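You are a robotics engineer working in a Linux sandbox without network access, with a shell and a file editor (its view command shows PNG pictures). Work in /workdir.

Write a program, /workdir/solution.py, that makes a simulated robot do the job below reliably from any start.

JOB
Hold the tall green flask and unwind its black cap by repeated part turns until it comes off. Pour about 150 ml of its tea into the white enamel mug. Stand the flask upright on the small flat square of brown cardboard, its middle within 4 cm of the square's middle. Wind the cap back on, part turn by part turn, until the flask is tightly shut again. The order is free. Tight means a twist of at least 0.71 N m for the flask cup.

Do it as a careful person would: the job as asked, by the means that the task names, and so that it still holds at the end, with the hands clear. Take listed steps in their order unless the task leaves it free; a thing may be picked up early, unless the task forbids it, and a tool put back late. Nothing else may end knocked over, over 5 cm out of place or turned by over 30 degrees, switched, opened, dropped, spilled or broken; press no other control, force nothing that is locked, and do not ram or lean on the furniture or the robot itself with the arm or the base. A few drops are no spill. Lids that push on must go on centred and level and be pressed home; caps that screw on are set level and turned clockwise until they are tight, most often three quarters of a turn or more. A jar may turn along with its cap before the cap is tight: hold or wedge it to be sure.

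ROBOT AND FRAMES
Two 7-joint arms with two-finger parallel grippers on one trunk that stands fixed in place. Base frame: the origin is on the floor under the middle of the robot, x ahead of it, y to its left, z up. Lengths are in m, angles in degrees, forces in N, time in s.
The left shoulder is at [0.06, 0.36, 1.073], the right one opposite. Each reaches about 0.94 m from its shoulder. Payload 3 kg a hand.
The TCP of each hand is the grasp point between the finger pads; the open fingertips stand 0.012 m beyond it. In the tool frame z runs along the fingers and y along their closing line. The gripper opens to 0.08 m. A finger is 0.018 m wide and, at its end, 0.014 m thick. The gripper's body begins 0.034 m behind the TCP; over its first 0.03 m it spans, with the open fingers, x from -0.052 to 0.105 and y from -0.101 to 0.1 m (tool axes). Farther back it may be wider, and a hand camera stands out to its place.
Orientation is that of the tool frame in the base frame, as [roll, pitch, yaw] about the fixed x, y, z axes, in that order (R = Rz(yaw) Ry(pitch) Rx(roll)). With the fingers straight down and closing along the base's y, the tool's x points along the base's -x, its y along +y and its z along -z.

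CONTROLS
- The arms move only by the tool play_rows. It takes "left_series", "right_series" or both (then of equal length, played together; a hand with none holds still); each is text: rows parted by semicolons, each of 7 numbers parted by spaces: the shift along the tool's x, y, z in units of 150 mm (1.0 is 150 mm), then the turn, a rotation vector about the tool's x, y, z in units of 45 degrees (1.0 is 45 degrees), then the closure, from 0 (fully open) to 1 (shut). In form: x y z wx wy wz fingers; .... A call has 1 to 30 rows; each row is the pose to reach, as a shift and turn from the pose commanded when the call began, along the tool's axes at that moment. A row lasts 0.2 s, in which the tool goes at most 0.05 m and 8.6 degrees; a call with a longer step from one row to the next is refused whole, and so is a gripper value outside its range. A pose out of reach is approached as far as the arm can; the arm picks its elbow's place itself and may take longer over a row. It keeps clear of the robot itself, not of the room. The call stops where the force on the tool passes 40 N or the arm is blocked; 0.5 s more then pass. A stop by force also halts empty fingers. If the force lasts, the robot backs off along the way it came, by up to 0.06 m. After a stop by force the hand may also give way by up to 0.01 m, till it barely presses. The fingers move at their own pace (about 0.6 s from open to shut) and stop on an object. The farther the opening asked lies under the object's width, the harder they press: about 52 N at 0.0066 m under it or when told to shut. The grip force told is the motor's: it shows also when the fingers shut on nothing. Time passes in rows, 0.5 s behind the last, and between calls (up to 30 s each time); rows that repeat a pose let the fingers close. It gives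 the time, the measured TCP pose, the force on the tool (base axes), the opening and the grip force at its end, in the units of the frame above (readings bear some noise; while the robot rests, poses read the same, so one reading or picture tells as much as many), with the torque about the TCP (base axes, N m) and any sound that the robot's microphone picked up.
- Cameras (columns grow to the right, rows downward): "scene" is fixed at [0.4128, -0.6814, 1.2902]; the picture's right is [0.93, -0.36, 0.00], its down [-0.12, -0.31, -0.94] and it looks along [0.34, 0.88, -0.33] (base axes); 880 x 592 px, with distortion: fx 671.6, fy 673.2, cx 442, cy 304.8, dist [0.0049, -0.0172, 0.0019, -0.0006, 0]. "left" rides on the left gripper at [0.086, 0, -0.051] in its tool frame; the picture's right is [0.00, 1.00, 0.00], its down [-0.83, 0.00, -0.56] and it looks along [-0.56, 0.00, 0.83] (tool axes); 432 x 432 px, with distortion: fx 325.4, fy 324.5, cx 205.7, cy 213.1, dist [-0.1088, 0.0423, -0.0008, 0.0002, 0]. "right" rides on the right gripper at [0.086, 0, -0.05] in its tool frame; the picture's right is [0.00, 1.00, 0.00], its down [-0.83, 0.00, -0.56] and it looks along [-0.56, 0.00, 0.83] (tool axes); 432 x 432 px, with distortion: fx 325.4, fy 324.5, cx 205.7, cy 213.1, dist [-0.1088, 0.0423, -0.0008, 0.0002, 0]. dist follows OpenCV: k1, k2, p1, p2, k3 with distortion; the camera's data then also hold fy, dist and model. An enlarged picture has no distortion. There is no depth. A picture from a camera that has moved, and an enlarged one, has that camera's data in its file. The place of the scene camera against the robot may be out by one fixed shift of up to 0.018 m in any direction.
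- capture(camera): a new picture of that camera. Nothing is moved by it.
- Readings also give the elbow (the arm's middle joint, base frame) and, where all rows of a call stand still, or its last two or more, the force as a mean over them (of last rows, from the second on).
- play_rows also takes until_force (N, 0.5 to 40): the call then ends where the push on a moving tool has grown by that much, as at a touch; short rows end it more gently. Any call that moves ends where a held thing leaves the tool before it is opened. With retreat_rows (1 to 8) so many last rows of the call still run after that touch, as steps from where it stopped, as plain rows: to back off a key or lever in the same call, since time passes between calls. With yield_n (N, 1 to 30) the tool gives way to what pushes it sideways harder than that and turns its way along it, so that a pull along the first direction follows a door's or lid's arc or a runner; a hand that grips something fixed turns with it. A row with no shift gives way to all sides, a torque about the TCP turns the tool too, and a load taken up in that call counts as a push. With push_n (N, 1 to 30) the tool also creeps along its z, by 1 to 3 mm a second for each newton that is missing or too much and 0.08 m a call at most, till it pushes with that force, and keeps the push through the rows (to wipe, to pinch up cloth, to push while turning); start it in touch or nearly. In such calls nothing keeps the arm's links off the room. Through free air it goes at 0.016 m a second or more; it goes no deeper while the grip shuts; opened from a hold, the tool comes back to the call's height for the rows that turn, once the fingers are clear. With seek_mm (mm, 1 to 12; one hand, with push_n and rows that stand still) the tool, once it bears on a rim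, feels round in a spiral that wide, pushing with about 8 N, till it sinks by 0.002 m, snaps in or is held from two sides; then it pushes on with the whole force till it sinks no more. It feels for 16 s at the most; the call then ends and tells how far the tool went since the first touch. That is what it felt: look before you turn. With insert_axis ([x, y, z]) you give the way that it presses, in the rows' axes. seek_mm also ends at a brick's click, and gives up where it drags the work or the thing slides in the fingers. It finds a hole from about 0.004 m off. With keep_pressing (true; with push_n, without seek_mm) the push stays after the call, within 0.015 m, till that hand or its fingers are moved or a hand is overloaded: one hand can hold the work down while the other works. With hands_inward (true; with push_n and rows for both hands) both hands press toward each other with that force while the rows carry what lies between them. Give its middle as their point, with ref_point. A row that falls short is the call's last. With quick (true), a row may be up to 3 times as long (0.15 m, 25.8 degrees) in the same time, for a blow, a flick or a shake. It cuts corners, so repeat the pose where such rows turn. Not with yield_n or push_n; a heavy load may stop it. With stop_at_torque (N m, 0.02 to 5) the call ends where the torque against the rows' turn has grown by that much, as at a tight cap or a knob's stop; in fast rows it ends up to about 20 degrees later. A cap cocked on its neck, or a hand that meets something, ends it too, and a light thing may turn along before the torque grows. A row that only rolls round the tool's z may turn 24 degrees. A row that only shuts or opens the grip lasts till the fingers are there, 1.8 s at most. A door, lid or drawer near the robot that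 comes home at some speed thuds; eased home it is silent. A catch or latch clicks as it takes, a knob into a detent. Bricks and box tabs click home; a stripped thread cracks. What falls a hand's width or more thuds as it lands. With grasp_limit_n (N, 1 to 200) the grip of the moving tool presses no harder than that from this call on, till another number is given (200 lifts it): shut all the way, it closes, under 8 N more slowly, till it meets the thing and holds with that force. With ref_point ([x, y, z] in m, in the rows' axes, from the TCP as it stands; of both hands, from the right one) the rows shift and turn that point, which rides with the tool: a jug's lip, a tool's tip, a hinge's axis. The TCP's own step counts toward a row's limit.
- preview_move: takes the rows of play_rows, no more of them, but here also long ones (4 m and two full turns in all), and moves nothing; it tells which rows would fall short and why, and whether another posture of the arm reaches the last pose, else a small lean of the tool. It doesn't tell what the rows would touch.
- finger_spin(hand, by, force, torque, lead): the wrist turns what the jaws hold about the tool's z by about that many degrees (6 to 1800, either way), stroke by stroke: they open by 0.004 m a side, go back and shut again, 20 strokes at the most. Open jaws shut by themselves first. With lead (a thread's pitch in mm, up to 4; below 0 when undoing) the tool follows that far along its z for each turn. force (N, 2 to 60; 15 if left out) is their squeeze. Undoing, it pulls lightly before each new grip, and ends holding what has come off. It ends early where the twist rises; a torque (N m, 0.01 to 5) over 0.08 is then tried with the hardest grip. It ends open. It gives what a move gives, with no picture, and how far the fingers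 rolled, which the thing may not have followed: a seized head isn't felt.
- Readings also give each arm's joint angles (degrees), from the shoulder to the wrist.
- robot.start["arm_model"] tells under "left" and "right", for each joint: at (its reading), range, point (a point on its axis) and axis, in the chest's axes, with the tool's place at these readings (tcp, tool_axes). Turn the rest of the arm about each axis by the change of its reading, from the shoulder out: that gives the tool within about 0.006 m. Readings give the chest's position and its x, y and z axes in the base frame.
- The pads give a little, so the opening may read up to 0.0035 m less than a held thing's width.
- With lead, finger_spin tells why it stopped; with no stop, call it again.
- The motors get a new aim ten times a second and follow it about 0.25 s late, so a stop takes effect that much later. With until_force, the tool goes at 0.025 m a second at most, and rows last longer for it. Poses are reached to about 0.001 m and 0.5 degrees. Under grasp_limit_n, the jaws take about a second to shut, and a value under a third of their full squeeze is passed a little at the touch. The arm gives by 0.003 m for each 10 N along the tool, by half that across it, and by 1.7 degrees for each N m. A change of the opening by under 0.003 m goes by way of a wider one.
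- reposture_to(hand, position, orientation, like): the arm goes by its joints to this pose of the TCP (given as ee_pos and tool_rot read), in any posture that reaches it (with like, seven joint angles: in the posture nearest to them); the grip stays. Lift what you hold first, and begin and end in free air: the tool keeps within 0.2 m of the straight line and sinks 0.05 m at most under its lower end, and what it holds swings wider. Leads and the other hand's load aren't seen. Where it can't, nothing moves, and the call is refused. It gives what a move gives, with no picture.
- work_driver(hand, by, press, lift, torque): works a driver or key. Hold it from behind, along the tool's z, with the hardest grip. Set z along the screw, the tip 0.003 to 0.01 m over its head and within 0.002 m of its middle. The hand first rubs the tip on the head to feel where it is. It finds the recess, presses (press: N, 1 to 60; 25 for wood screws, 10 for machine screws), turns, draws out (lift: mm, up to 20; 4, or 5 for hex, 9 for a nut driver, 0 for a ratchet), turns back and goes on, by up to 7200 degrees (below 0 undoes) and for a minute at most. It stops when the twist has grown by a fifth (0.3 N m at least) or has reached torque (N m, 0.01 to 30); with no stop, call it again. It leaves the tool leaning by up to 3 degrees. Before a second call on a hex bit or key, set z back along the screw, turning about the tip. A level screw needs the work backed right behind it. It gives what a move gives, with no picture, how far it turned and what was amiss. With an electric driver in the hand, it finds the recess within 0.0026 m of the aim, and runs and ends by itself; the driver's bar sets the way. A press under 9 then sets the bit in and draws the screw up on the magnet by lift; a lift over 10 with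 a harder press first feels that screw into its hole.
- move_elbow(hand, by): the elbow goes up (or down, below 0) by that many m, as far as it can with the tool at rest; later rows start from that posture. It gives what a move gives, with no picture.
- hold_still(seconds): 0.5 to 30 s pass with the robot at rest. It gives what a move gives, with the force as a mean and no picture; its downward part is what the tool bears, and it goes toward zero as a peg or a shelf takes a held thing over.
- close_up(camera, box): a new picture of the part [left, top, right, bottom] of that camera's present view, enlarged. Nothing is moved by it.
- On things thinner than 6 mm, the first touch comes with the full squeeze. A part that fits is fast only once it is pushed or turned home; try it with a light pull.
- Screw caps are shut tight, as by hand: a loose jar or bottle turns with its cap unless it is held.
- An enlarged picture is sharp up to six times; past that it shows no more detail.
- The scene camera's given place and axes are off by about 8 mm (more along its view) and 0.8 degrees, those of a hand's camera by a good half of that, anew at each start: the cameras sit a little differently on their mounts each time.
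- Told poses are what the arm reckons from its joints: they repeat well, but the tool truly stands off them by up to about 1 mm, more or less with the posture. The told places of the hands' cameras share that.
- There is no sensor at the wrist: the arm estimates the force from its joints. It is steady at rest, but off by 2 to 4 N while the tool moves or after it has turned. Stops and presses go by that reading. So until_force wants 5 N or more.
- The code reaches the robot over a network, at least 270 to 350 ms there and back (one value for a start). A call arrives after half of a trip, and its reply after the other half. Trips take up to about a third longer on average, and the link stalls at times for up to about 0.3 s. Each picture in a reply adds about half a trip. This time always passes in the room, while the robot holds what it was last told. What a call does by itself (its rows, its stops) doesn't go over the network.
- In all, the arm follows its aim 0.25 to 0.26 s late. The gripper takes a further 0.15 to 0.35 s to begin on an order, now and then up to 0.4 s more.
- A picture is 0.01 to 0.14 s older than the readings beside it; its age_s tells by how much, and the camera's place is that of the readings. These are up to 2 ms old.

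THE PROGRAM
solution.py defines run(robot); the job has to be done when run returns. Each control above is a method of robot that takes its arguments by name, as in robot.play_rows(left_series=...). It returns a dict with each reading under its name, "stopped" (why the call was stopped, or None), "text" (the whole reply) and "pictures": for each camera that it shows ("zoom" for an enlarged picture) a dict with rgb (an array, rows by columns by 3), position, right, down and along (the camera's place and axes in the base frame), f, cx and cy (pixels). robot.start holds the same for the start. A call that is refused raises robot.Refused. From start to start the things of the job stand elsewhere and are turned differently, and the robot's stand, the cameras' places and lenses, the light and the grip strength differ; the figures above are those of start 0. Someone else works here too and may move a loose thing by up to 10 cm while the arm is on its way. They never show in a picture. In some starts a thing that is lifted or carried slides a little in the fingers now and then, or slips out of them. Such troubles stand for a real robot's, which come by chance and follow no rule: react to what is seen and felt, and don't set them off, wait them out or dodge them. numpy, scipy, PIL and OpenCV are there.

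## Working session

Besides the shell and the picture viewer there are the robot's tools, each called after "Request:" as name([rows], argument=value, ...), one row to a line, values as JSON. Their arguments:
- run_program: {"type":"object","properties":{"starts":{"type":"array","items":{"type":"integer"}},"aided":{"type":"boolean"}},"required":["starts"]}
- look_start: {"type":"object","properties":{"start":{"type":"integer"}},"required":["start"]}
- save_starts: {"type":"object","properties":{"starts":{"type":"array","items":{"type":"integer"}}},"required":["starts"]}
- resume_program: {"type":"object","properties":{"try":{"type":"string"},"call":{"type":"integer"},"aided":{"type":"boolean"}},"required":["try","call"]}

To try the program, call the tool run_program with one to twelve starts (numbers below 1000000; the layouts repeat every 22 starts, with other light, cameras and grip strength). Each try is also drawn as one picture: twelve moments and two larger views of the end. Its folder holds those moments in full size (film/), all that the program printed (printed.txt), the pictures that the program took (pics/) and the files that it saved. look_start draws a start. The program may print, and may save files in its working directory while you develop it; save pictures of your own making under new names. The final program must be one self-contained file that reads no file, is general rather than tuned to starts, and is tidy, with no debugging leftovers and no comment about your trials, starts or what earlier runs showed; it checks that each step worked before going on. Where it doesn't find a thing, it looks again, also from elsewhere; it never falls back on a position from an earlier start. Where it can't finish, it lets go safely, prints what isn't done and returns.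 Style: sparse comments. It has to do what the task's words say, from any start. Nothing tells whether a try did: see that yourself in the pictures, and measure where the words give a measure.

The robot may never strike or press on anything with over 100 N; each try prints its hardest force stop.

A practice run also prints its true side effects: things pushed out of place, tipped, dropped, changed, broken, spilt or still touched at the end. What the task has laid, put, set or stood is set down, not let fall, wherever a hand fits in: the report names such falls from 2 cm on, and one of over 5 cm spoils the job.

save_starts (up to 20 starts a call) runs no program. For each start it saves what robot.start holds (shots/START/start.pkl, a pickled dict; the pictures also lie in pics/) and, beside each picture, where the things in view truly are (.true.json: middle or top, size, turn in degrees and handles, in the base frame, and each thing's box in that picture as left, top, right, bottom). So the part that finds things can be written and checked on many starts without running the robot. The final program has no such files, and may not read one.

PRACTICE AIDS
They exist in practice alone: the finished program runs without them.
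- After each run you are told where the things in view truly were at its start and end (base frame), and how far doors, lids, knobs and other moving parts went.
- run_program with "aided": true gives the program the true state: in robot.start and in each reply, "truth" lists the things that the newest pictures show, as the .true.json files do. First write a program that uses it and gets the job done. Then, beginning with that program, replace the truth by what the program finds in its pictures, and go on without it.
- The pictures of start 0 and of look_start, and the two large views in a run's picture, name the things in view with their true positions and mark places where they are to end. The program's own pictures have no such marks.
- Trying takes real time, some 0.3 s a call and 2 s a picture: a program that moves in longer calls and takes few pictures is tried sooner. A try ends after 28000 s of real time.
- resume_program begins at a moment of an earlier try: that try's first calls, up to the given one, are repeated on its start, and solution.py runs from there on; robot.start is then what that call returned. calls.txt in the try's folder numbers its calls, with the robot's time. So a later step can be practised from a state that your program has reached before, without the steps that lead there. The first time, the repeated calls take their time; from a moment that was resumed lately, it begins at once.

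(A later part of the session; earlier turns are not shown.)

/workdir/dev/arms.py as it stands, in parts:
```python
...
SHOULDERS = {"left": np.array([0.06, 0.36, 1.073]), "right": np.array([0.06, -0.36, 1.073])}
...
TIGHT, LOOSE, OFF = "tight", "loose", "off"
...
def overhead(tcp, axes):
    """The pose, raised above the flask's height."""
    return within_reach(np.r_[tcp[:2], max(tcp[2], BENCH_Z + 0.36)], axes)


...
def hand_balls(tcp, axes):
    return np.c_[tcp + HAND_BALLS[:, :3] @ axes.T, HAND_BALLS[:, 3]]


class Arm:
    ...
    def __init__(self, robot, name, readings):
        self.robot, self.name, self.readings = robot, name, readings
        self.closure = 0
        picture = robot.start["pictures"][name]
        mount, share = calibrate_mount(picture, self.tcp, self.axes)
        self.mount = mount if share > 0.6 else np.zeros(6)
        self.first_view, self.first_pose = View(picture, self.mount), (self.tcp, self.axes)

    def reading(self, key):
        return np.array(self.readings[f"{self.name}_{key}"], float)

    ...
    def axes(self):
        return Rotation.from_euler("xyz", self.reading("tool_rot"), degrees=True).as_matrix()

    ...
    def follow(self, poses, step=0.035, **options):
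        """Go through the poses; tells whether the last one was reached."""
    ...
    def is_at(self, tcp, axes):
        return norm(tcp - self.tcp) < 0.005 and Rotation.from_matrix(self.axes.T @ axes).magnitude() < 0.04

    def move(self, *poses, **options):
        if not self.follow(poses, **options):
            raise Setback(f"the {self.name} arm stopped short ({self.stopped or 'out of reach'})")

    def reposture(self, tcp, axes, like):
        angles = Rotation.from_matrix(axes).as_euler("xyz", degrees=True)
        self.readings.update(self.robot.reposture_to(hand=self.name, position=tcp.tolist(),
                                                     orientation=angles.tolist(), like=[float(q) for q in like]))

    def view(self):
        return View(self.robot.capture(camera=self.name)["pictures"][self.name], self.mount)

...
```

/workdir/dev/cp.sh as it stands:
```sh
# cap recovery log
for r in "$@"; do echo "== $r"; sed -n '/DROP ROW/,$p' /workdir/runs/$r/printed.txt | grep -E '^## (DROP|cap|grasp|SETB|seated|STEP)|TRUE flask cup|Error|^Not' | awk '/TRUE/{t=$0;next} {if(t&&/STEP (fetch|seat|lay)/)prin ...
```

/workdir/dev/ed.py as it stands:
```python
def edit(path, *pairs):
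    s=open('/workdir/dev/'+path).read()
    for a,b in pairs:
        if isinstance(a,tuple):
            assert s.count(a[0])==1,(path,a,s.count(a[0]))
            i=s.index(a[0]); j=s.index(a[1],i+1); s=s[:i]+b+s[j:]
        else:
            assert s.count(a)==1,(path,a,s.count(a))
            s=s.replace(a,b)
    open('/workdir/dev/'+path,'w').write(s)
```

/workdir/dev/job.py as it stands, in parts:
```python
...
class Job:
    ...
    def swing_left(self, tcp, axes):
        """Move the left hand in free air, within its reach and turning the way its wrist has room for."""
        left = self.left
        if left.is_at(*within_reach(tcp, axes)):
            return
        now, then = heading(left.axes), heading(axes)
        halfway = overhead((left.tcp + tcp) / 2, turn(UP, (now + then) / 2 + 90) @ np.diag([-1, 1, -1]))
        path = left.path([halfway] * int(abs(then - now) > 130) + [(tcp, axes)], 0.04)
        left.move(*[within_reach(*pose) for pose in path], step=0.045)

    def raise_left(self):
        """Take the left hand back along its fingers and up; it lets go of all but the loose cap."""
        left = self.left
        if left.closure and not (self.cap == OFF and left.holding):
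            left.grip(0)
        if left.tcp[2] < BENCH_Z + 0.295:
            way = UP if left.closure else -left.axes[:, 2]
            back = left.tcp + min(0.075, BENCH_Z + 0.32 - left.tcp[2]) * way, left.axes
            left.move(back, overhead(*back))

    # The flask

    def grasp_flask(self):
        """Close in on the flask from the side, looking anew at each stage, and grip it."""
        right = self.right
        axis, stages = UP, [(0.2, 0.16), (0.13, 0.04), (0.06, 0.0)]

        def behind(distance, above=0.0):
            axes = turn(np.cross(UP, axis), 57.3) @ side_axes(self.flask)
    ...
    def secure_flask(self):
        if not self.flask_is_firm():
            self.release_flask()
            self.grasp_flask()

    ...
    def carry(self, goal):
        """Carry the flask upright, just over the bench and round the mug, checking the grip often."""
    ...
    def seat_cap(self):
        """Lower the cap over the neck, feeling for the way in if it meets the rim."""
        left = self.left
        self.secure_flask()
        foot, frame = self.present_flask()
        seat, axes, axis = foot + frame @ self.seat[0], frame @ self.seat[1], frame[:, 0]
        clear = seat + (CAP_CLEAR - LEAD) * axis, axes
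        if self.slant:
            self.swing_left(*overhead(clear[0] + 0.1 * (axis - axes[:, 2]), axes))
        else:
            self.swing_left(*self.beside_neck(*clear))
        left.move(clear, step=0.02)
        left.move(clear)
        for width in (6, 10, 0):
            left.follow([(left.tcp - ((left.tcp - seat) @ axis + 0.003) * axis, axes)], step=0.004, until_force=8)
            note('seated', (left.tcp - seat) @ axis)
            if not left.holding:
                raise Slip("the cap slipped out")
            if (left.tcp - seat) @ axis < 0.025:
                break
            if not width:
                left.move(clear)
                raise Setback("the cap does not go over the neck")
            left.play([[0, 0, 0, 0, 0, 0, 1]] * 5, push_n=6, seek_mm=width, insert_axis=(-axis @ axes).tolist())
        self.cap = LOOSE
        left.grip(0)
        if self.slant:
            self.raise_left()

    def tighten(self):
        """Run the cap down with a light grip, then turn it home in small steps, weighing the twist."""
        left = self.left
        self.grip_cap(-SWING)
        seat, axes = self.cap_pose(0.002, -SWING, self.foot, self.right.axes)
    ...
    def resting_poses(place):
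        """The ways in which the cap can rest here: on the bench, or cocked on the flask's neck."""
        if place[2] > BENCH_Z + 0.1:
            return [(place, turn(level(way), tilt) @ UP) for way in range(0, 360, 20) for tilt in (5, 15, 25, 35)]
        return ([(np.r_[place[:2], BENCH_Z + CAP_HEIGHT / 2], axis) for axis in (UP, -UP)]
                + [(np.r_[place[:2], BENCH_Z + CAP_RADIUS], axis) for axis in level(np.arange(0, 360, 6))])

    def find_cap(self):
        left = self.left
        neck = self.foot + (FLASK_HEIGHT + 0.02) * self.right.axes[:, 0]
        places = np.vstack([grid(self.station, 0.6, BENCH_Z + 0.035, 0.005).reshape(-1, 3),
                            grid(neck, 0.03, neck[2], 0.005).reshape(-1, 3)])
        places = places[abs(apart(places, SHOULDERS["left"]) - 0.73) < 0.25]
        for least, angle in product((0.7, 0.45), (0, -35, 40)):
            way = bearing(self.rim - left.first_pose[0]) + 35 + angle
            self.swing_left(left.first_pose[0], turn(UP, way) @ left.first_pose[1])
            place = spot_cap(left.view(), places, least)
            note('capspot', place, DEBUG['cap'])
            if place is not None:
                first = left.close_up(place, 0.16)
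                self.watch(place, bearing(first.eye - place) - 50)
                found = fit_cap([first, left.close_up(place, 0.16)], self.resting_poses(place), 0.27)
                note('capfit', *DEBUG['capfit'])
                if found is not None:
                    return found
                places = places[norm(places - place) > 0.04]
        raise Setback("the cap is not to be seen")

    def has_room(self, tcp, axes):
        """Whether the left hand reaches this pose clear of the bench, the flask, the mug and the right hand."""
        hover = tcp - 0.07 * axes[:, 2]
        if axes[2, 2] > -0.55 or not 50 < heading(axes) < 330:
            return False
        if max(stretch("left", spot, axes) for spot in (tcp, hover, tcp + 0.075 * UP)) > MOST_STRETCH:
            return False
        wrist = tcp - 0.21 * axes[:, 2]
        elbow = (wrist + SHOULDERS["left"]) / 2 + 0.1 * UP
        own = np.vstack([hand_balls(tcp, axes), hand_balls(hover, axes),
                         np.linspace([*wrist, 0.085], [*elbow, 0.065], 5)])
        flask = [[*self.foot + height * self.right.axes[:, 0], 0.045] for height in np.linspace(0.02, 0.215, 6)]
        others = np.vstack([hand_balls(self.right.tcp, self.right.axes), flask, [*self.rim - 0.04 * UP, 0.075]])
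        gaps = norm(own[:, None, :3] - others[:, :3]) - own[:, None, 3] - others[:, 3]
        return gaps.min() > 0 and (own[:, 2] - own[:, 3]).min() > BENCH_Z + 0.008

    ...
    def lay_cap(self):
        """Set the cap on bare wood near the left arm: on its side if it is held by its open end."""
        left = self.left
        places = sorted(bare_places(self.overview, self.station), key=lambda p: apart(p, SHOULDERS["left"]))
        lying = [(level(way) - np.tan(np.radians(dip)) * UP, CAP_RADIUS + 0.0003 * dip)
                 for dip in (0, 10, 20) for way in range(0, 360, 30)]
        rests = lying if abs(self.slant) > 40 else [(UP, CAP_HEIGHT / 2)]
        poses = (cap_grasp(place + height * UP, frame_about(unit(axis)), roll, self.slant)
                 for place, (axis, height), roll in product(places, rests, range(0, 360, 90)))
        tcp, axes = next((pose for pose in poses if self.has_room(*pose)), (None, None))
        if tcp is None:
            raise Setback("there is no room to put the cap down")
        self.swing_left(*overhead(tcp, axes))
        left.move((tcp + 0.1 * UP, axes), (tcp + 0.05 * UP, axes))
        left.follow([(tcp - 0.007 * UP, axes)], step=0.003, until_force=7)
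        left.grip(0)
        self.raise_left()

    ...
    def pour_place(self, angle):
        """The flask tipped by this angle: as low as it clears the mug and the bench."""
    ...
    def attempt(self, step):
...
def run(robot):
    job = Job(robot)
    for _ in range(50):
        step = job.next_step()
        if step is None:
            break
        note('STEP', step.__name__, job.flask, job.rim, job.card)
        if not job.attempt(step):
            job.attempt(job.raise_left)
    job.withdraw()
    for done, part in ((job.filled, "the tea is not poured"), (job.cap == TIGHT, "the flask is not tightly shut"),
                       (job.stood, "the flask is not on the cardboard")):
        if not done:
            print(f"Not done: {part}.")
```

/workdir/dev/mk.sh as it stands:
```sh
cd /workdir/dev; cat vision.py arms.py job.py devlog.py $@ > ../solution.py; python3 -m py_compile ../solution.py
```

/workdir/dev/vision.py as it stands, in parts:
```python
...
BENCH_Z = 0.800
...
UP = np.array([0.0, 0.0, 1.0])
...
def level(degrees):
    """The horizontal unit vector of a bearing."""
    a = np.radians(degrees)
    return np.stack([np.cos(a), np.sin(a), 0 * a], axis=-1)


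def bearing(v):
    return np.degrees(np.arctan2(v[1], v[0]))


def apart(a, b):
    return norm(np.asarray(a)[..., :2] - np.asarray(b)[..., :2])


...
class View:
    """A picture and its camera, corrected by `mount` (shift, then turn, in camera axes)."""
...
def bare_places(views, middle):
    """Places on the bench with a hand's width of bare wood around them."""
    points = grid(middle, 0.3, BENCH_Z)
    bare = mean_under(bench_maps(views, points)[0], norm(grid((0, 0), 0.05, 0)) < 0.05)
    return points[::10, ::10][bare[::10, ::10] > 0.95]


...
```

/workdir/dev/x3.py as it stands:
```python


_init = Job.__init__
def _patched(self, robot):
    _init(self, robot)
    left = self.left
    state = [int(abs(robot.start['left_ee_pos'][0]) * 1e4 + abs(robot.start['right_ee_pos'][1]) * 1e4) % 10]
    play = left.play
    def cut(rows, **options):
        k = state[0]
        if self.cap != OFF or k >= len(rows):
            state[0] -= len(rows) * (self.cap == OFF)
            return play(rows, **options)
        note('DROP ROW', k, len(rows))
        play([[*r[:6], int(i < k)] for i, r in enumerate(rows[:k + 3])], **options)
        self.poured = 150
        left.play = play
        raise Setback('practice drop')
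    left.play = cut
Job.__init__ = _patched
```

Request:
run_program(starts=[0,1,3,6,12,7,9,5], aided=true)

```text
start 0: the program ran to its end; ended at 223 s after 122 calls; force stops 0; side effects: none; picture: runs/028_start0/film.png
truly, at the start (base frame, m): vacuum flask middle [0.843, 0.012, 0.926], turned -85.0 degrees; enamel mug middle [0.863, -0.085, 0.841], turned 0.0 degrees; cardboard scrap middle [0.708, -0.076, 0.802], turned -62.0 degrees; flask cup middle [0.843, 0.012, 1.032], turned -85.0 degrees
truly, at the end (base frame, m): vacuum flask middle [0.705, -0.075, 0.93], turned -83.0 degrees; enamel mug middle [0.863, -0.085, 0.841], turned 0.0 degrees; cardboard scrap middle [0.71, -0.075, 0.802], turned -62.0 degrees; grey tongue panel middle [0.749, -0.19, 0.801], its own corners [[0.82, -0.216, 0.801], [0.82, -0.164, 0.801], [0.691, -0.156, 0.801], [0.691, -0.224, 0.801]], 100% lying open; grey tongue panel middle [0.75, -0.285, 0.801], its own corners [[0.822, -0.304, 0.801], [0.817, -0.252, 0.801], [0.688, -0.258, 0.801], [0.695, -0.325, 0.801]], 100% lying open; grey tongue panel middle [0.75, -0.38, 0.801], its own corners [[0.824, -0.391, 0.801], [0.813, -0.34, 0.801], [0.685, -0.36, 0.801], [0.699, -0.425, 0.801]], 100% lying open; lot card middle [0.91, -0.15, 0.8], turned -90.0 degrees; open plastic bag middle [0.827, 0.217, 0.824]; right top drawer middle [0.835, -0.33, 0.664], slid to 0.0 (shut 0.0, open 0.33); kitchen scale tare button middle [0.724, 0.375, 0.819], slid to -0.0 (shut 0.0, open 0.002); rubber stamp middle [1.03, -0.195, 0.839], turned -90.0 degrees; ink pad middle [1.01, -0.31, 0.808], turned 0.0 degrees
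truly, parts that move: middle top drawer slides from 0 (shut) to 330 (open) mm: 0 at the start, 0 to 0 on the way, 0 at the end; right top drawer slides from 0 (shut) to 330 (open) mm: 0 at the start, 0 to 0 on the way, 0 at the end; kitchen scale tare button slides from 0 (shut) to 2 (open) mm: -0 at the start, -0 to -0 on the way, -0 at the end

start 1: the program ran to its end; ended at 324 s after 174 calls; force stops 1, the hardest at 47 N; side effects: mug was pushed out of place; flask/cap is still touched; picture: runs/028_start1/film.png
truly, at the start (base frame, m): vacuum flask middle [0.633, -0.114, 0.926], turned 175.0 degrees; enamel mug middle [0.813, -0.135, 0.841], turned 0.0 degrees; cardboard scrap middle [0.858, -0.018, 0.802], turned 8.0 degrees; flask cup middle [0.633, -0.114, 1.032], turned 175.0 degrees
truly, at the end (base frame, m): vacuum flask middle [0.842, -0.048, 0.93], turned 138.0 degrees; enamel mug middle [0.822, -0.13, 0.841], turned 49.0 degrees; cardboard scrap middle [0.858, -0.018, 0.802], turned 7.0 degrees; flask cup middle [0.804, -0.143, 0.898], turned -80.0 degrees; lot card middle [0.865, -0.198, 0.8], turned -89.0 degrees; grey tongue panel middle [0.699, -0.24, 0.801], its own corners [[0.77, -0.266, 0.801], [0.77, -0.214, 0.801], [0.641, -0.206, 0.801], [0.641, -0.274, 0.801]], 100% lying open; rubber stamp middle [0.98, -0.245, 0.839], turned -90.0 degrees; open plastic bag middle [0.777, 0.167, 0.824]; grey tongue panel middle [0.7, -0.335, 0.801], its own corners [[0.772, -0.354, 0.801], [0.767, -0.302, 0.801], [0.638, -0.308, 0.801], [0.645, -0.375, 0.801]], 100% lying open; clipboard middle [1.07, -0.04, 0.809], turned 0.0 degrees; middle top drawer middle [0.784, 0.04, 0.664], slid to 0.0 (shut 0.0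, open 0.33); ink pad middle [0.96, -0.36, 0.808], turned 0.0 degrees; kitchen scale tare button middle [0.674, 0.325, 0.819], slid to -0.0 (shut 0.0, open 0.002); kitchen scale middle [0.76, 0.38, 0.809], turned -90.0 degrees; grey tongue panel middle [0.7, -0.43, 0.801], its own corners [[0.774, -0.441, 0.801], [0.763, -0.39, 0.801], [0.635, -0.41, 0.801], [0.649, -0.475, 0.801]], 100% lying open; marker pen middle [1.0, 0.2, 0.809], turned 80.0 degrees
truly, parts that move: right top drawer slides from 0 (shut) to 330 (open) mm: 0 at the start, 0 to 0 on the way, 0 at the end; middle top drawer slides from 0 (shut) to 330 (open) mm: 0 at the start, 0 to 0 on the way, 0 at the end; kitchen scale tare button slides from 0 (shut) to 2 (open) mm: -0 at the start, -0 to -0 on the way, -0 at the end; left top drawer slides from 0 (shut) to 330 (open) mm: 0 at the start, 0 to 0 on the way, 0 at the end

start 3: the program ran to its end; ended at 209 s after 113 calls; force stops 0; side effects: none; picture: runs/028_start3/film.png
truly, at the start (base frame, m): vacuum flask middle [0.854, 0.015, 0.926], turned -96.0 degrees; enamel mug middle [0.863, -0.135, 0.841], turned 0.0 degrees; cardboard scrap middle [0.695, -0.079, 0.802], turned 151.0 degrees; flask cup middle [0.854, 0.015, 1.032], turned -96.0 degrees; kitchen scale tare button middle [0.724, 0.325, 0.819], slid to -0.0 (shut 0.0, open 0.002); open plastic bag middle [0.827, 0.167, 0.824]
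truly, at the end (base frame, m): vacuum flask middle [0.693, -0.079, 0.93], turned -95.0 degrees; enamel mug middle [0.863, -0.135, 0.841], turned 0.0 degrees; cardboard scrap middle [0.696, -0.082, 0.802], turned 151.0 degrees; flask cup middle [0.693, -0.079, 1.036], turned -103.0 degrees; grey tongue panel middle [0.749, -0.24, 0.801], its own corners [[0.82, -0.266, 0.801], [0.82, -0.214, 0.801], [0.691, -0.206, 0.801], [0.691, -0.274, 0.801]], 100% lying open; grey tongue panel middle [0.75, -0.335, 0.801], its own corners [[0.822, -0.354, 0.801], [0.817, -0.302, 0.801], [0.688, -0.308, 0.801], [0.695, -0.375, 0.801]], 100% lying open; grey tongue panel middle [0.75, -0.43, 0.801], its own corners [[0.824, -0.441, 0.801], [0.813, -0.39, 0.801], [0.685, -0.41, 0.801], [0.699, -0.475, 0.801]], 100% lying open; lot card middle [0.91, -0.2, 0.8], turned -90.0 degrees; kitchen scale tare button middle [0.724, 0.325, 0.819], slid to -0.0 (shut 0.0, open 0.002); open plastic bag middle [0.825, 0.183, 0.819]; right top drawer middle [0.835, -0.38, 0.664], slid to 0.0 (shut 0.0, open 0.33); rubber stamp middle [1.03, -0.245, 0.839], turned -90.0 degrees
truly, parts that move: kitchen scale tare button slides from 0 (shut) to 2 (open) mm: -0 at the start, -0 to -0 on the way, -0 at the end; middle top drawer slides from 0 (shut) to 330 (open) mm: 0 at the start, 0 to 0 on the way, 0 at the end; right top drawer slides from 0 (shut) to 330 (open) mm: 0 at the start, 0 to 0 on the way, 0 at the end; left top drawer slides from 0 (shut) to 330 (open) mm: 0 at the start, 0 to 0 on the way, 0 at the end

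start 6: the program ran to its end; ended at 734 s after 342 calls; force stops 3, the hardest at 48 N; side effects: none; picture: runs/028_start6/film.png
truly, at the start (base frame, m): vacuum flask middle [0.9, -0.005, 0.926], turned 133.0 degrees; enamel mug middle [0.863, -0.135, 0.841], turned 0.0 degrees; cardboard scrap middle [0.771, -0.019, 0.802], turned 145.0 degrees
truly, at the end (base frame, m): vacuum flask middle [0.761, -0.029, 0.93], turned 125.0 degrees; enamel mug middle [0.863, -0.135, 0.841], turned 0.0 degrees; cardboard scrap middle [0.776, -0.012, 0.802], turned 141.0 degrees; flask cup middle [0.761, -0.029, 1.04], turned -39.0 degrees; grey tongue panel middle [0.749, -0.24, 0.801], its own corners [[0.82, -0.266, 0.801], [0.82, -0.214, 0.801], [0.691, -0.206, 0.801], [0.691, -0.274, 0.801]], 100% lying open; grey tongue panel middle [0.75, -0.335, 0.801], its own corners [[0.822, -0.354, 0.801], [0.817, -0.302, 0.801], [0.688, -0.308, 0.801], [0.695, -0.375, 0.801]], 100% lying open; lot card middle [0.91, -0.2, 0.8], turned -90.0 degrees; grey tongue panel middle [0.75, -0.43, 0.801], its own corners [[0.824, -0.441, 0.801], [0.813, -0.39, 0.801], [0.685, -0.41, 0.801], [0.699, -0.475, 0.801]], 100% lying open; kitchen scale tare button middle [0.724, 0.325, 0.819], slid to -0.0 (shut 0.0, open 0.002); open plastic bag middle [0.829, 0.17, 0.818]; middle top drawer middle [0.834, 0.04, 0.664], slid to 0.0 (shut 0.0, open 0.33); kitchen scale middle [0.81, 0.38, 0.809], turned -90.0 degrees; ink pad middle [1.01, -0.36, 0.808], turned 0.0 degrees
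truly, parts that move: middle top drawer slides from 0 (shut) to 330 (open) mm: 0 at the start, 0 to 0 on the way, 0 at the end; right top drawer slides from 0 (shut) to 330 (open) mm: 0 at the start, 0 to 0 on the way, 0 at the end; kitchen scale tare button slides from 0 (shut) to 2 (open) mm: -0 at the start, -0 to -0 on the way, -0 at the end; left top drawer slides from 0 (shut) to 330 (open) mm: 0 at the start, 0 to 0 on the way, 0 at the end

start 12: the program ran to its end; ended at 276 s after 150 calls; force stops 0; side effects: none; picture: runs/028_start12/film.png
truly, at the start (base frame, m): vacuum flask middle [0.729, -0.058, 0.926], turned -15.0 degrees; enamel mug middle [0.763, -0.185, 0.841], turned 0.0 degrees; cardboard scrap middle [0.591, -0.118, 0.802], turned -116.0 degrees; flask cup middle [0.729, -0.058, 1.032], turned -15.0 degrees; kitchen scale tare button middle [0.624, 0.275, 0.819], slid to -0.0 (shut 0.0, open 0.002); open plastic bag middle [0.727, 0.117, 0.824]; kitchen scale middle [0.71, 0.33, 0.809], turned -90.0 degrees
truly, at the end (base frame, m): vacuum flask middle [0.59, -0.118, 0.93], turned -14.0 degrees; enamel mug middle [0.763, -0.185, 0.841], turned 0.0 degrees; cardboard scrap middle [0.604, -0.115, 0.802], turned -116.0 degrees; grey tongue panel middle [0.649, -0.29, 0.801], its own corners [[0.72, -0.316, 0.801], [0.72, -0.264, 0.801], [0.591, -0.256, 0.801], [0.591, -0.324, 0.801]], 100% lying open; grey tongue panel middle [0.65, -0.385, 0.801], its own corners [[0.722, -0.404, 0.801], [0.717, -0.352, 0.801], [0.588, -0.358, 0.801], [0.595, -0.425, 0.801]], 100% lying open; grey tongue panel middle [0.65, -0.48, 0.801], its own corners [[0.724, -0.491, 0.801], [0.713, -0.44, 0.801], [0.585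, -0.46, 0.801], [0.599, -0.525, 0.801]], 100% lying open; lot card middle [0.81, -0.25, 0.8], turned -90.0 degrees; kitchen scale tare button middle [0.624, 0.275, 0.819], slid to -0.0 (shut 0.0, open 0.002); open plastic bag middle [0.727, 0.117, 0.824]; right top drawer middle [0.735, -0.43, 0.664], slid to 0.0 (shut 0.0, open 0.33)
truly, parts that move: kitchen scale tare button slides from 0 (shut) to 2 (open) mm: -0 at the start, -0 to -0 on the way, -0 at the end; middle top drawer slides from 0 (shut) to 330 (open) mm: 0 at the start, 0 to 0 on the way, 0 at the end; right top drawer slides from 0 (shut) to 330 (open) mm: 0 at the start, 0 to 0 on the way, 0 at the end

start 7: the program ran to its end; ended at 192 s after 97 calls; force stops 0; side effects: none; picture: runs/028_start7/film.png
truly, at the start (base frame, m): vacuum flask middle [0.735, -0.023, 0.926], turned 74.0 degrees; enamel mug middle [0.763, -0.135, 0.841], turned 0.0 degrees; cardboard scrap middle [0.612, -0.034, 0.802], turned 88.0 degrees; flask cup middle [0.735, -0.023, 1.032], turned 73.0 degrees
truly, at the end (base frame, m): vacuum flask middle [0.613, -0.034, 0.93], turned 78.0 degrees; enamel mug middle [0.763, -0.135, 0.841], turned 0.0 degrees; cardboard scrap middle [0.615, -0.034, 0.802], turned 88.0 degrees; flask cup middle [0.613, -0.034, 1.036], turned -176.0 degrees; grey tongue panel middle [0.649, -0.24, 0.801], its own corners [[0.72, -0.266, 0.801], [0.72, -0.214, 0.801], [0.591, -0.206, 0.801], [0.591, -0.274, 0.801]], 100% lying open; grey tongue panel middle [0.65, -0.335, 0.801], its own corners [[0.722, -0.354, 0.801], [0.717, -0.302, 0.801], [0.588, -0.308, 0.801], [0.595, -0.375, 0.801]], 100% lying open; lot card middle [0.81, -0.2, 0.8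], turned -90.0 degrees; grey tongue panel middle [0.65, -0.43, 0.801], its own corners [[0.724, -0.441, 0.801], [0.713, -0.39, 0.801], [0.585, -0.41, 0.801], [0.599, -0.475, 0.801]], 100% lying open; kitchen scale tare button middle [0.624, 0.325, 0.819], slid to -0.0 (shut 0.0, open 0.002); open plastic bag middle [0.727, 0.167, 0.824]; middle top drawer middle [0.734, 0.04, 0.664], slid to 0.0 (shut 0.0, open 0.33); right top drawer middle [0.735, -0.38, 0.664], slid to 0.0 (shut 0.0, open 0.33)
truly, parts that move: middle top drawer slides from 0 (shut) to 330 (open) mm: 0 at the start, 0 to 0 on the way, 0 at the end; kitchen scale tare button slides from 0 (shut) to 2 (open) mm: -0 at the start, -0 to -0 on the way, -0 at the end; right top drawer slides from 0 (shut) to 330 (open) mm: 0 at the start, 0 to 0 on the way, 0 at the end

start 9: the program ran to its end; ended at 229 s after 122 calls; force stops 0; side effects: flask/cap was dropped, not set down; picture: runs/028_start9/film.png
truly, at the start (base frame, m): vacuum flask middle [0.623, -0.123, 0.926], turned 151.0 degrees; enamel mug middle [0.763, -0.135, 0.841], turned 0.0 degrees; cardboard scrap middle [0.649, 0.0, 0.802], turned 103.0 degrees; flask cup middle [0.623, -0.123, 1.032], turned 151.0 degrees; open plastic bag middle [0.727, 0.167, 0.824]; kitchen scale tare button middle [0.624, 0.325, 0.819], slid to -0.0 (shut 0.0, open 0.002)
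truly, at the end (base frame, m): vacuum flask middle [0.648, -0.009, 0.93], turned 166.0 degrees; enamel mug middle [0.763, -0.135, 0.841], turned 0.0 degrees; cardboard scrap middle [0.652, -0.002, 0.802], turned 103.0 degrees; flask cup middle [0.648, -0.009, 1.04], turned -80.0 degrees; grey tongue panel middle [0.649, -0.24, 0.801], its own corners [[0.72, -0.266, 0.801], [0.72, -0.214, 0.801], [0.591, -0.206, 0.801], [0.591, -0.274, 0.801]], 100% lying open; grey tongue panel middle [0.65, -0.335, 0.801], its own corners [[0.722, -0.354, 0.801], [0.717, -0.302, 0.801], [0.588, -0.308, 0.801], [0.595, -0.375, 0.801]], 100% lying open; lot card middle [0.81, -0.2, 0.8], turned -90.0 degrees; grey tongue panel middle [0.65, -0.43, 0.801], its own corners [[0.724, -0.441, 0.801], [0.713, -0.39, 0.801], [0.585, -0.41, 0.801], [0.599, -0.475, 0.801]], 100% lying open; kitchen scale tare button middle [0.624, 0.325, 0.819], slid to -0.0 (shut 0.0, open 0.002); open plastic bag middle [0.731, 0.167, 0.819]; rubber stamp middle [0.93, -0.245, 0.839], turned -90.0 degrees; middle top drawer middle [0.734, 0.04, 0.664], slid to 0.0 (shut 0.0, open 0.33); right top drawer middle [0.735, -0.38, 0.664], slid to 0.0 (shut 0.0, open 0.33); kitchen scale middle [0.71, 0.38, 0.809], turned -90.0 degrees; ink pad middle [0.91, -0.36, 0.808], turned 0.0 degrees
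truly, parts that move: kitchen scale tare button slides from 0 (shut) to 2 (open) mm: -0 at the start, -0 to -0 on the way, -0 at the end; right top drawer slides from 0 (shut) to 330 (open) mm: 0 at the start, 0 to 0 on the way, 0 at the end; middle top drawer slides from 0 (shut) to 330 (open) mm: 0 at the start, 0 to 0 on the way, 0 at the end

start 5: the program ran to its end; ended at 237 s after 132 calls; force stops 0; side effects: none; picture: runs/028_start5/film.png
truly, at the start (base frame, m): vacuum flask middle [0.749, -0.032, 0.926], turned -79.0 degrees; enamel mug middle [0.763, -0.185, 0.841], turned 0.0 degrees; cardboard scrap middle [0.624, -0.145, 0.802], turned 42.0 degrees; flask cup middle [0.749, -0.032, 1.032], turned -80.0 degrees; grey tongue panel middle [0.649, -0.29, 0.801], its own corners [[0.72, -0.316, 0.801], [0.72, -0.264, 0.801], [0.591, -0.256, 0.801], [0.591, -0.324, 0.801]], 100% lying open; grey tongue panel middle [0.65, -0.385, 0.801], its own corners [[0.722, -0.404, 0.801], [0.717, -0.352, 0.801], [0.588, -0.358, 0.801], [0.595, -0.425, 0.801]], 100% lying open; grey tongue panel middle [0.65, -0.48, 0.801], its own corners [[0.724, -0.491, 0.801], [0.713, -0.44, 0.801], [0.585, -0.46, 0.801], [0.599, -0.525, 0.801]], 100% lying open; lot card middle [0.81, -0.25, 0.8], turned -90.0 degrees
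truly, at the end (base frame, m): vacuum flask middle [0.625, -0.143, 0.93], turned -81.0 degrees; enamel mug middle [0.763, -0.185, 0.841], turned 0.0 degrees; cardboard scrap middle [0.633, -0.146, 0.802], turned 41.0 degrees; grey tongue panel middle [0.649, -0.29, 0.801], its own corners [[0.72, -0.316, 0.801], [0.72, -0.264, 0.801], [0.591, -0.256, 0.801], [0.591, -0.324, 0.801]], 100% lying open; grey tongue panel middle [0.65, -0.385, 0.801], its own corners [[0.722, -0.404, 0.801], [0.717, -0.352, 0.801], [0.588, -0.358, 0.801], [0.595, -0.425, 0.801]], 100% lying open; grey tongue panel middle [0.65, -0.48, 0.801], its own corners [[0.724, -0.491, 0.801], [0.713, -0.44, 0.801], [0.585, -0.46, 0.801], [0.599, -0.525, 0.801]], 100% lying open; lot card middle [0.81, -0.25, 0.8], turned -90.0 degrees; kitchen scale tare button middle [0.624, 0.275, 0.819], slid to -0.0 (shut 0.0, open 0.002); open plastic bag middle [0.727, 0.117, 0.824]; right top drawer middle [0.735, -0.43, 0.664], slid to 0.0 (shut 0.0, open 0.33); rubber stamp middle [0.93, -0.295, 0.839], turned -90.0 degrees; ink pad middle [0.91, -0.41, 0.808], turned 0.0 degrees; kitchen scale middle [0.71, 0.33, 0.809], turned -90.0 degrees
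truly, parts that move: middle top drawer slides from 0 (shut) to 330 (open) mm: 0 at the start, 0 to 0 on the way, 0 at the end; right top drawer slides from 0 (shut) to 330 (open) mm: 0 at the start, 0 to 0 on the way, 0 at the end; kitchen scale tare button slides from 0 (shut) to 2 (open) mm: -0 at the start, -0 to -0 on the way, -0 at the end; left top drawer slides from 0 (shut) to 330 (open) mm: 0 at the start, 0 to 0 on the way, 0 at the end
```

```bash
cd /workdir && sh dev/mk.sh; N=22 W=80 sh dev/cp.sh $(cd runs; ls -d 028_*); grep -c leant runs/028*/printed.txt | tr '\n' ' '
```

```text
== 028_start0
DROP ROW 0 14|SETBACK pour practice drop|>fetch_cap|capspot None 0.640|capspot None 0.608|capspot None 0.536|capspot [0.729 0.464 0.835] 0.602|capfit [0.724 0.477 0.837 ] [-0.104 -0.994 0. ] [0.194 0.109]|capspot [ 0.694 -0.386 0.835] 0.600|capfit [ 0.715 -0.364 0.837 ] [0.978 0.207 0. ] [0.311 0.182]|SETBACK fetch_cap the cap lies out of reach|capspot None 0.628|capspot None 0.601|capspot None 0.521|capspot [0.729 0.464 0.835] 0.631|capfit [0.724 0.477 0.837 ] [-0.104 -0.994 0. ] [0.195 0.111]|capspot [ 0.694 -0.381 0.835] 0.595|capfit [ 0.715 -0.366 0.837 ] [0.978 0.207 0. ] [0.294 0.180]|capspot None 0.624|capspot None 0.590|capspot None 0.524|capspot [0.729 0.464 0.835] 0.618|
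== 028_start1
DROP ROW 4 5|SETBACK uncap practice drop|>fetch_cap|capspot [ 0.842 -0.173 0.835 ] 1.0|capfit [ 0.856 -0.201 0.837 ] [ 0.866 -0.5 0. ] [0.183 0.152]|capspot None 0.531|capspot None 0.501|capspot [0.682 0.416 0.835 ] 0.583|capfit [0.673 0.432 0.837 ] [0. 1. 0.] [0.201 0.113]|capspot [0.692 0.326 0.835 ] 0.528|capfit [0.674 0.341 0.837 ] [-1. 0. 0.] [0.215 0.105]|capspot [0.787 0.321 0.835 ] 0.513|capfit [0.784 0.339 0.837 ] [-1. 0. 0.] [0.270 0.158]|grasp -90 0.0 90.0|capfit [0.802 0.334 0.837 ] [-0.994 -0.104 0. ] [0.201 0.134]|SETBACK fetch_cap the fingers missed the cap|capspot [ 0.842 -0.178 0.835 ] 1.0|capfit [ 0.855 -0.202 0.837 ] [ 0.866 -0.5 0. ] [0.179 0.155 ]|capspot None 0.527|capspot None 0.493|capspot [0.677 0.416 0.835 ] 0.550|capfit [0.675 0.429 0.837 ] [-1. 0. 0.] [0.203 0.111]|
== 028_start12
DROP ROW 4 15|SETBACK pour practice drop|>fetch_cap|capspot None 0.590|capspot None 0.523|capspot None 0.568|capspot [0.63 0.377 0.835] 0.594|capfit [0.629 0.386 0.837 ] [-0. -1. 0.] [0.265 0.136]|capspot [0.755 0.292 0.835] 0.538|capfit [0.724 0.302 0.837 ] [-0.994 -0.104 0. ] [0.302 0.169]|grasp -90 0.0 96.0|capfit [0.754 0.285 0.837 ] [-1. 0. 0.] [0.229 0.160]|SETBACK fetch_cap the fingers missed the cap|capspot None 0.598|capspot None 0.537|capspot None 0.570|capspot [ 0.92 -0.103 0.835] 0.589|capfit [ 0.913 -0.116 0.837 ] [-0.809 0.587 0. ] [0.163 0.124]|capspot [0.755 0.292 0.835] 0.536|capfit [0.755 0.303 0.837 ] [-0.994 -0.104 0. ] [0.299 0.169]|capfit [0.762 0.324 0.837 ] [-1. 0. 0.] [0.231 0.231]|capspot None 0.584|
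== 028_start3
DROP ROW 2 5|SETBACK uncap practice drop|>fetch_cap|capspot None 0.635|capspot None 0.628|capspot [0.804 0.202 0.835] 0.773|capfit [0.805 0.205 0.837 ] [-0.406 -0.913 0. ] [0.653 0.224]|grasp -90 0.0 156.0|capfit [0.802 0.202 0.837 ] [-0.406 -0.913 0. ] [0.556 0.491]| T [0.761, 0.211, 1.154] 157.0 90 inhand [15.3 -0.3 6.9]|>seat_cap|seated -0.002|>tighten|>stand|
== 028_start5
DROP ROW 3 14|SETBACK pour practice drop|>fetch_cap|capspot None 0.591|capspot None 0.547|capspot None 0.581|capspot [0.634 0.364 0.835] 0.591|capfit [0.623 0.382 0.837 ] [0. 1. 0.] [0.261 0.117 ]|capspot [ 0.414 -0.546 0.835] 0.536|SETBACK fetch_cap the left arm stopped short (out of reach)|capspot None 0.587|capspot None 0.545|capspot None 0.568|capspot [0.634 0.364 0.835] 0.585|capfit [0.623 0.382 0.837 ] [0. 1. 0.] [0.265 0.115 ]|capspot [ 0.534 -0.466 0.835] 0.554|capfit [ 0.553 -0.469 0.837 ] [ 0.994 -0.104 0. ] [0.263 0.169]|capspot [0.639 0.279 0.835] 0.549|capfit [0.633 0.287 0.837 ] [-1. 0. 0.] [0.272 0.138]|grasp -90 0.0 90.0|capfit [0.654 0.284 0.837 ] [-0.994 -0.104 0. ] [0.093 0.089]|SETBACK fetch_cap the fingers missed the cap|
== 028_start6
DROP ROW 2 5|SETBACK uncap practice drop|>fetch_cap|capspot [0.784 0.103 0.835] 0.894|capfit [0.780 0.112 0.833 ] [-0. -0. -1.] [0.698 0.240]|grasp -140 40.0 70.0|capfit [0.778 0.115 0.833 ] [-0. -0. -1.] [0.408 0.408]| T [0.778, 0.115, 1.142] 124.0 179 inhand [-8.9 -0.2 16.4]|>lay_cap| T [0.685, 0.067, 0.836] 149.0 90 |capspot [ 0.759 -0.027 1.079 ] 0.732|capfit [ 0.757 -0.013 1.079 ] [ 0.166 -0.198 0.965] [0.171 0.147]|capspot None 0.676|capspot None 0.595|capspot [0.684 0.063 0.835] 0.613|capfit [0.689 0.069 0.837 ] [-0.5 -0.866 0. ] [0.572 0.186]|grasp -110 20.0 150.0|capfit [0.685 0.068 0.837 ] [-0.5 -0.866 0. ] [0.477 0.354]|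 T [0.684, 0.066, 1.151] 151.0 90 inhand [-16.5 0.5 14.9]| T [0.685, 0.06, 0.837] 180.0 90 |capspot [0.684 0.058 0.835] 0.859|capfit [0.687 0.062 0.837 ] [-0. -1. 0.] [0.604 0.221]|
== 028_start7
DROP ROW 4 5|SETBACK uncap practice drop|>fetch_cap|capspot [0.647 0.056 0.835] 0.838|capfit [0.656 0.056 0.833 ] [0. 0. 1.] [0.478 0.200]|grasp -10 10.0 120.0|capfit [0.654 0.057 0.833 ] [0. 0. 1.] [0.461 0.461]| T [0.65, 0.056, 1.152] 120.0 0 inhand [-1.1 -0.4 9.3]|>seat_cap|seated 0.049|seated -0.000|>tighten|>stand|
== 028_start9
DROP ROW 4 15|SETBACK pour practice drop|>fetch_cap|capspot [0.758 0.019 0.835] 0.922|capfit [0.762 0.030 0.837 ] [ 0.309 -0.951 0. ] [0.511 0.210]|grasp -120 35.531 198.0|capfit [0.764 0.027 0.837 ] [ 0.309 -0.951 0. ] [0.286 0.267 ]|SETBACK fetch_cap the left arm stopped short (stopped in row 10 (left hand): the|capspot [0.713 0.069 0.835] 0.768|capfit [0.715 0.079 0.837 ] [0. 1. 0.] [0.589 0.228]|grasp 80 10.0 180.0|capfit [0.715 0.076 0.837 ] [0. 1. 0.] [0.485 0.391]|SETBACK fetch_cap the fingers missed the cap|capspot [0.713 0.069 0.835] 0.765|capfit [0.716 0.080 0.837 ] [0. 1. 0.] [0.569 0.217]|capfit [0.717 0.076 0.837 ] [0. 1. 0.] [0.494 0.394]| T [0.718, 0.078, 1.153] -178.0 90 inhand [-13.7 0.8 9.5]|>seat_cap|seated 0.049|seated -0.001|>tighten|SETBACK tighten the left arm stopped short (out of reach)|
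runs/028_start0/printed.txt:0 runs/028_start1/printed.txt:0 runs/028_start12/printed.txt:0 runs/028_start3/printed.txt:0 runs/028_start5/printed.txt:0 runs/028_start6/printed.txt:0 runs/028_start7/printed.txt:0 runs/028_start9/printed.txt:1 
```

```bash
cd /workdir && for s in 0 5 12; do echo == $s; sed -n '/DROP ROW/,$p' runs/028_start$s/printed.txt | grep -E 'TRUE flask cup|heard' | head -4 | cut -c1-90; done; for s in 6 9; do echo == $s; sed -n '/DROP ROW/,$p' runs/028_start$s/printed.txt | grep -E '^## (grasp|SETB|seated|STEP)|TEXT' | grep -v -E 'TEXT stops|force on the tool changed' | sed -E 's/^## STEP ([a-z_]*).*/>\1/; s/ +/ /g; s/^## //' | cut -c1-170 | tr '\n' '|' | cut -c1-2600; echo; done
```

```text
== 0
      TEXT heard: thud
== 5
      TEXT heard: thud
      TRUE flask cup [0.997, -0.082, 0.837] -63.0 0 
== 12
      TEXT heard: thud
      TRUE flask cup [0.966, -0.156, 0.844] 32.0 85 
      TRUE flask cup [0.971, -0.145, 0.841] -117.0 90 
      TRUE flask cup [0.972, -0.142, 0.841] -117.0 90 
== 6
 TEXT heard: thud|SETBACK uncap practice drop|>fetch_cap|grasp -140 40.0 70.0|>lay_cap|>fetch_cap|grasp -110 20.0 150.0|>lay_cap|>fetch_cap|grasp -100 10.0 180.0|>lay_cap|>fetch_cap|grasp -100 10.0 180.0|>lay_cap|>fetch_cap|grasp -100 10.0 180.0|>lay_cap|>fetch_cap|grasp -100 10.0 180.0|>lay_cap|>fetch_cap|grasp -100 10.0 180.0|>lay_cap|>fetch_cap|grasp -100 10.0 180.0|>lay_cap|>fetch_cap|grasp -100 10.0 180.0|>lay_cap|>fetch_cap|grasp -100 10.0 180.0|>lay_cap|>fetch_cap|grasp -100 10.0 180.0|>lay_cap|>fetch_cap|grasp -100 14.106 180.0|>lay_cap|>fetch_cap|grasp 140 40.0 190.0|SETBACK fetch_cap the left arm stopped short (stopped in row 7 (left hand): the force on the tool passed its limit at 48 N (the readings are from after the stop); the com|>lay_cap|SETBACK lay_cap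 the left arm stopped short (stopped in row 8 (left hand): the force on the tool passed its limit at 40 N (the readings are from after the stop) (hand on t|>lay_cap|SETBACK lay_cap the left arm stopped short (stopped in row 9 (right hand): the force on the tool passed its limit at 47 N (the readings are from after the stop) (hand on |>lay_cap|>fetch_cap|grasp -20 20.0 180.0|>seat_cap|seated 0.0482| TEXT the left tool went since the first touch: [0.0073, 0.0017, -0.0489] | stops so far: 3, the hardest at 48 N | stopped in row 5 (left hand): it sank and bears again, |seated -0.0018|>tighten| TEXT left hand out of reach, approached as far as the arm can: row 3 (row 3: joint 1 at its end (1 is at the shoulder); short by 0.009 m and 6.0 degrees) | stops so far:|SETBACK tighten the left arm stopped short (out of reach)|>tighten| TEXT left hand out of reach, approached as far as the arm can: row 1 (row 1: joint 1 at its end (1 is at the shoulder); short by 0.009 m and 6.0 degrees) | stops so far:|SETBACK tighten the left arm stopped short (out of reach)|>tighten| TEXT left hand out of reach, approached as far as the arm can: row 1 (row 1: joint 1 at its end (1 is at the shoulder); short by 0.009 m and 5.0 degrees) | stops so far:|SETBACK tighten the left arm stopped short (out of reach)|>tighten| TEXT left hand out of reach, approached as far as the arm can: row 1 (row 1: joint 1 at its end (1 is at the shoulder); short by 0.008 m and 5.0 degrees) | stops so far:|SETBACK tighten the left arm stopped short (out of reach)|>stand|

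== 9
 TEXT heard: thud|SETBACK pour practice drop|>fetch_cap|grasp -120 35.5313 198.0| TEXT heard: thud | stopped in row 10 (left hand): the held thing left the tool; the commanded pose is now the measured one|SETBACK fetch_cap the left arm stopped short (stopped in row 10 (left hand): the held thing left the tool; the commanded pose is now the measured one)|>fetch_cap|grasp 80 10.0 180.0| TEXT the left forearm leant on something, up to 31 N | stops so far: 1 | stopped in row 2 (left hand): the arm was blocked; the commanded pose is now the measured one|SETBACK fetch_cap the fingers missed the cap|>fetch_cap|grasp 80 10.0 180.0|>seat_cap|seated 0.0494| TEXT the left tool went since the first touch: [0.0016, -0.0019, -0.0502] | stops so far: 1 | stopped in row 5 (left hand): it sank and bears again, or is held from two |seated -0.0011|>tighten| TEXT left hand out of reach, approached as far as the arm can: row 17 (row 17: joint 1 at its end (1 is at the shoulder); short by 0.004 m and 4.0 degrees) | stops so fa|SETBACK tighten the left arm stopped short (out of reach)|>tighten| TEXT left hand out of reach, approached as far as the arm can: row 2 (row 2: joint 1 at its end (1 is at the shoulder); short by 0.006 m and 7.0 degrees) | stops so far:|SETBACK tighten the left arm stopped short (out of reach)|>tighten| TEXT left hand out of reach, approached as far as the arm can: row 1 (row 1: joint 1 at its end (1 is at the shoulder); short by 0.005 m and 6.0 degrees) | stops so far:|SETBACK tighten the left arm stopped short (out of reach)|>tighten| TEXT left hand out of reach, approached as far as the arm can: row 1 (row 1: joint 1 at its end (1 is at the shoulder); short by 0.003 m and 3.0 degrees) | stops so far:|SETBACK tighten the left arm stopped short (out of reach)|>stand|
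```

```bash
cd /workdir/dev && python3 - <<'P'
from ed import edit
edit('arms.py',
("""        self.first_view, self.first_pose = View(picture, self.mount), (self.tcp, self.axes)
""","""        self.first_view, self.first_pose = View(picture, self.mount), (self.tcp, self.axes)
        self.first_posture = self.reading("joint angles")
"""))
edit('job.py',
("[(tcp, axes)], 0.04)","[(tcp, axes)], 0.02 if left.holding else 0.04)"),
("""            left.move(back, overhead(*back))
""","""            left.move(back, overhead(*back))

    def rest_left(self):
        \"\"\"Raise the left hand and, if it is empty, bring the arm back to its first posture.\"\"\"
        left = self.left
        self.raise_left()
        if not left.holding and not left.is_at(*left.first_pose):
            left.follow([overhead(left.tcp, left.axes)])
            left.reposture(*left.first_pose, left.first_posture)
"""),
("""        if self.slant:
            self.raise_left()
""","""        if self.slant:
            self.rest_left()
"""),
("""        self.raise_left()
        if self.right.view().green[200, 216] < 0.1:
            self.cap = LOOSE
            return
        middle, axis = self.find_cap()
""","""        self.rest_left()
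        if self.right.view().green[200, 216] < 0.1:
            self.cap = LOOSE
            return
        middle, axis = self.find_cap()
        aside = self.rim + 0.14 * level(bearing(self.pour_place(0)[0] - self.rim) + 35)
        if middle[2] < BENCH_Z + 0.1 and apart(aside, middle) > apart(self.foot, middle) + 0.02:
            self.secure_flask()
            self.carry(aside)
"""),
("self.resting_poses(place), 0.27)","self.resting_poses(place), 0.35)"),
("""        places = places[abs(apart(places, SHOULDERS["left"]) - 0.73) < 0.25]
""","""        places = places[abs(apart(places, SHOULDERS["left"]) - 0.7) < 0.22]
"""),
(("        wrist = tcp - 0.21","        flask = [["),'''        wrist = tcp - 0.21 * axes[:, 2]
        elbow = (wrist + SHOULDERS["left"]) / 2 + 0.1 * UP
        ways = [np.linspace(spot, overhead(spot, axes)[0], 4) for spot in (hover, tcp + 0.075 * UP)]
        own = np.vstack([hand_balls(spot, axes) for spot in np.vstack([tcp, *ways])]
                        + [np.linspace([*wrist, 0.1], [*elbow, 0.07], 5)[1:]])
'''),
("""        places = sorted(bare_places(self.overview, self.station), key=lambda p: apart(p, SHOULDERS["left"]))
""","""        self.failures[self.lay_cap] += 1
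        places = bare_places(self.overview, self.station)
        places = sorted(places[apart(places, self.foot) > 0.15], key=lambda p: apart(p, SHOULDERS["left"]))
"""),
("job.attempt(job.raise_left)","job.attempt(job.rest_left)"),
)
edit('x3.py',("% 10]","% 6 + 1]"))
P
cd ..; sh dev/mk.sh x3.py; cat > dev/cq.sh <<'P'
for d in /workdir/runs/$1_*; do echo "== $(basename $d)"; sed -n '/DROP ROW/,$p' $d/printed.txt | grep -E '^## (DROP|grasp|SETB|seated|STEP)|TRUE flask cup|Error|^Not|leant|out of reach, a' | awk '/TRUE/{t=$0;next} {if(t&&/grasp|SETBACK fetch/)print t; if(/grasp|SETBACK fetch/)t=""; print}' | sed -E 's/^## STEP ([a-z_]*).*/>\1/; s/ +/ /g; s/^## //; s/TRUE flask cup/T/; s/.*as far as the arm can://; s/SETBACK [a-z_]* /!/' | grep -v practice | cut -c1-${W:-90} | uniq | head -${N:-24} | tr '\n' '|'; echo; done
P
```

```text
(no output)
```

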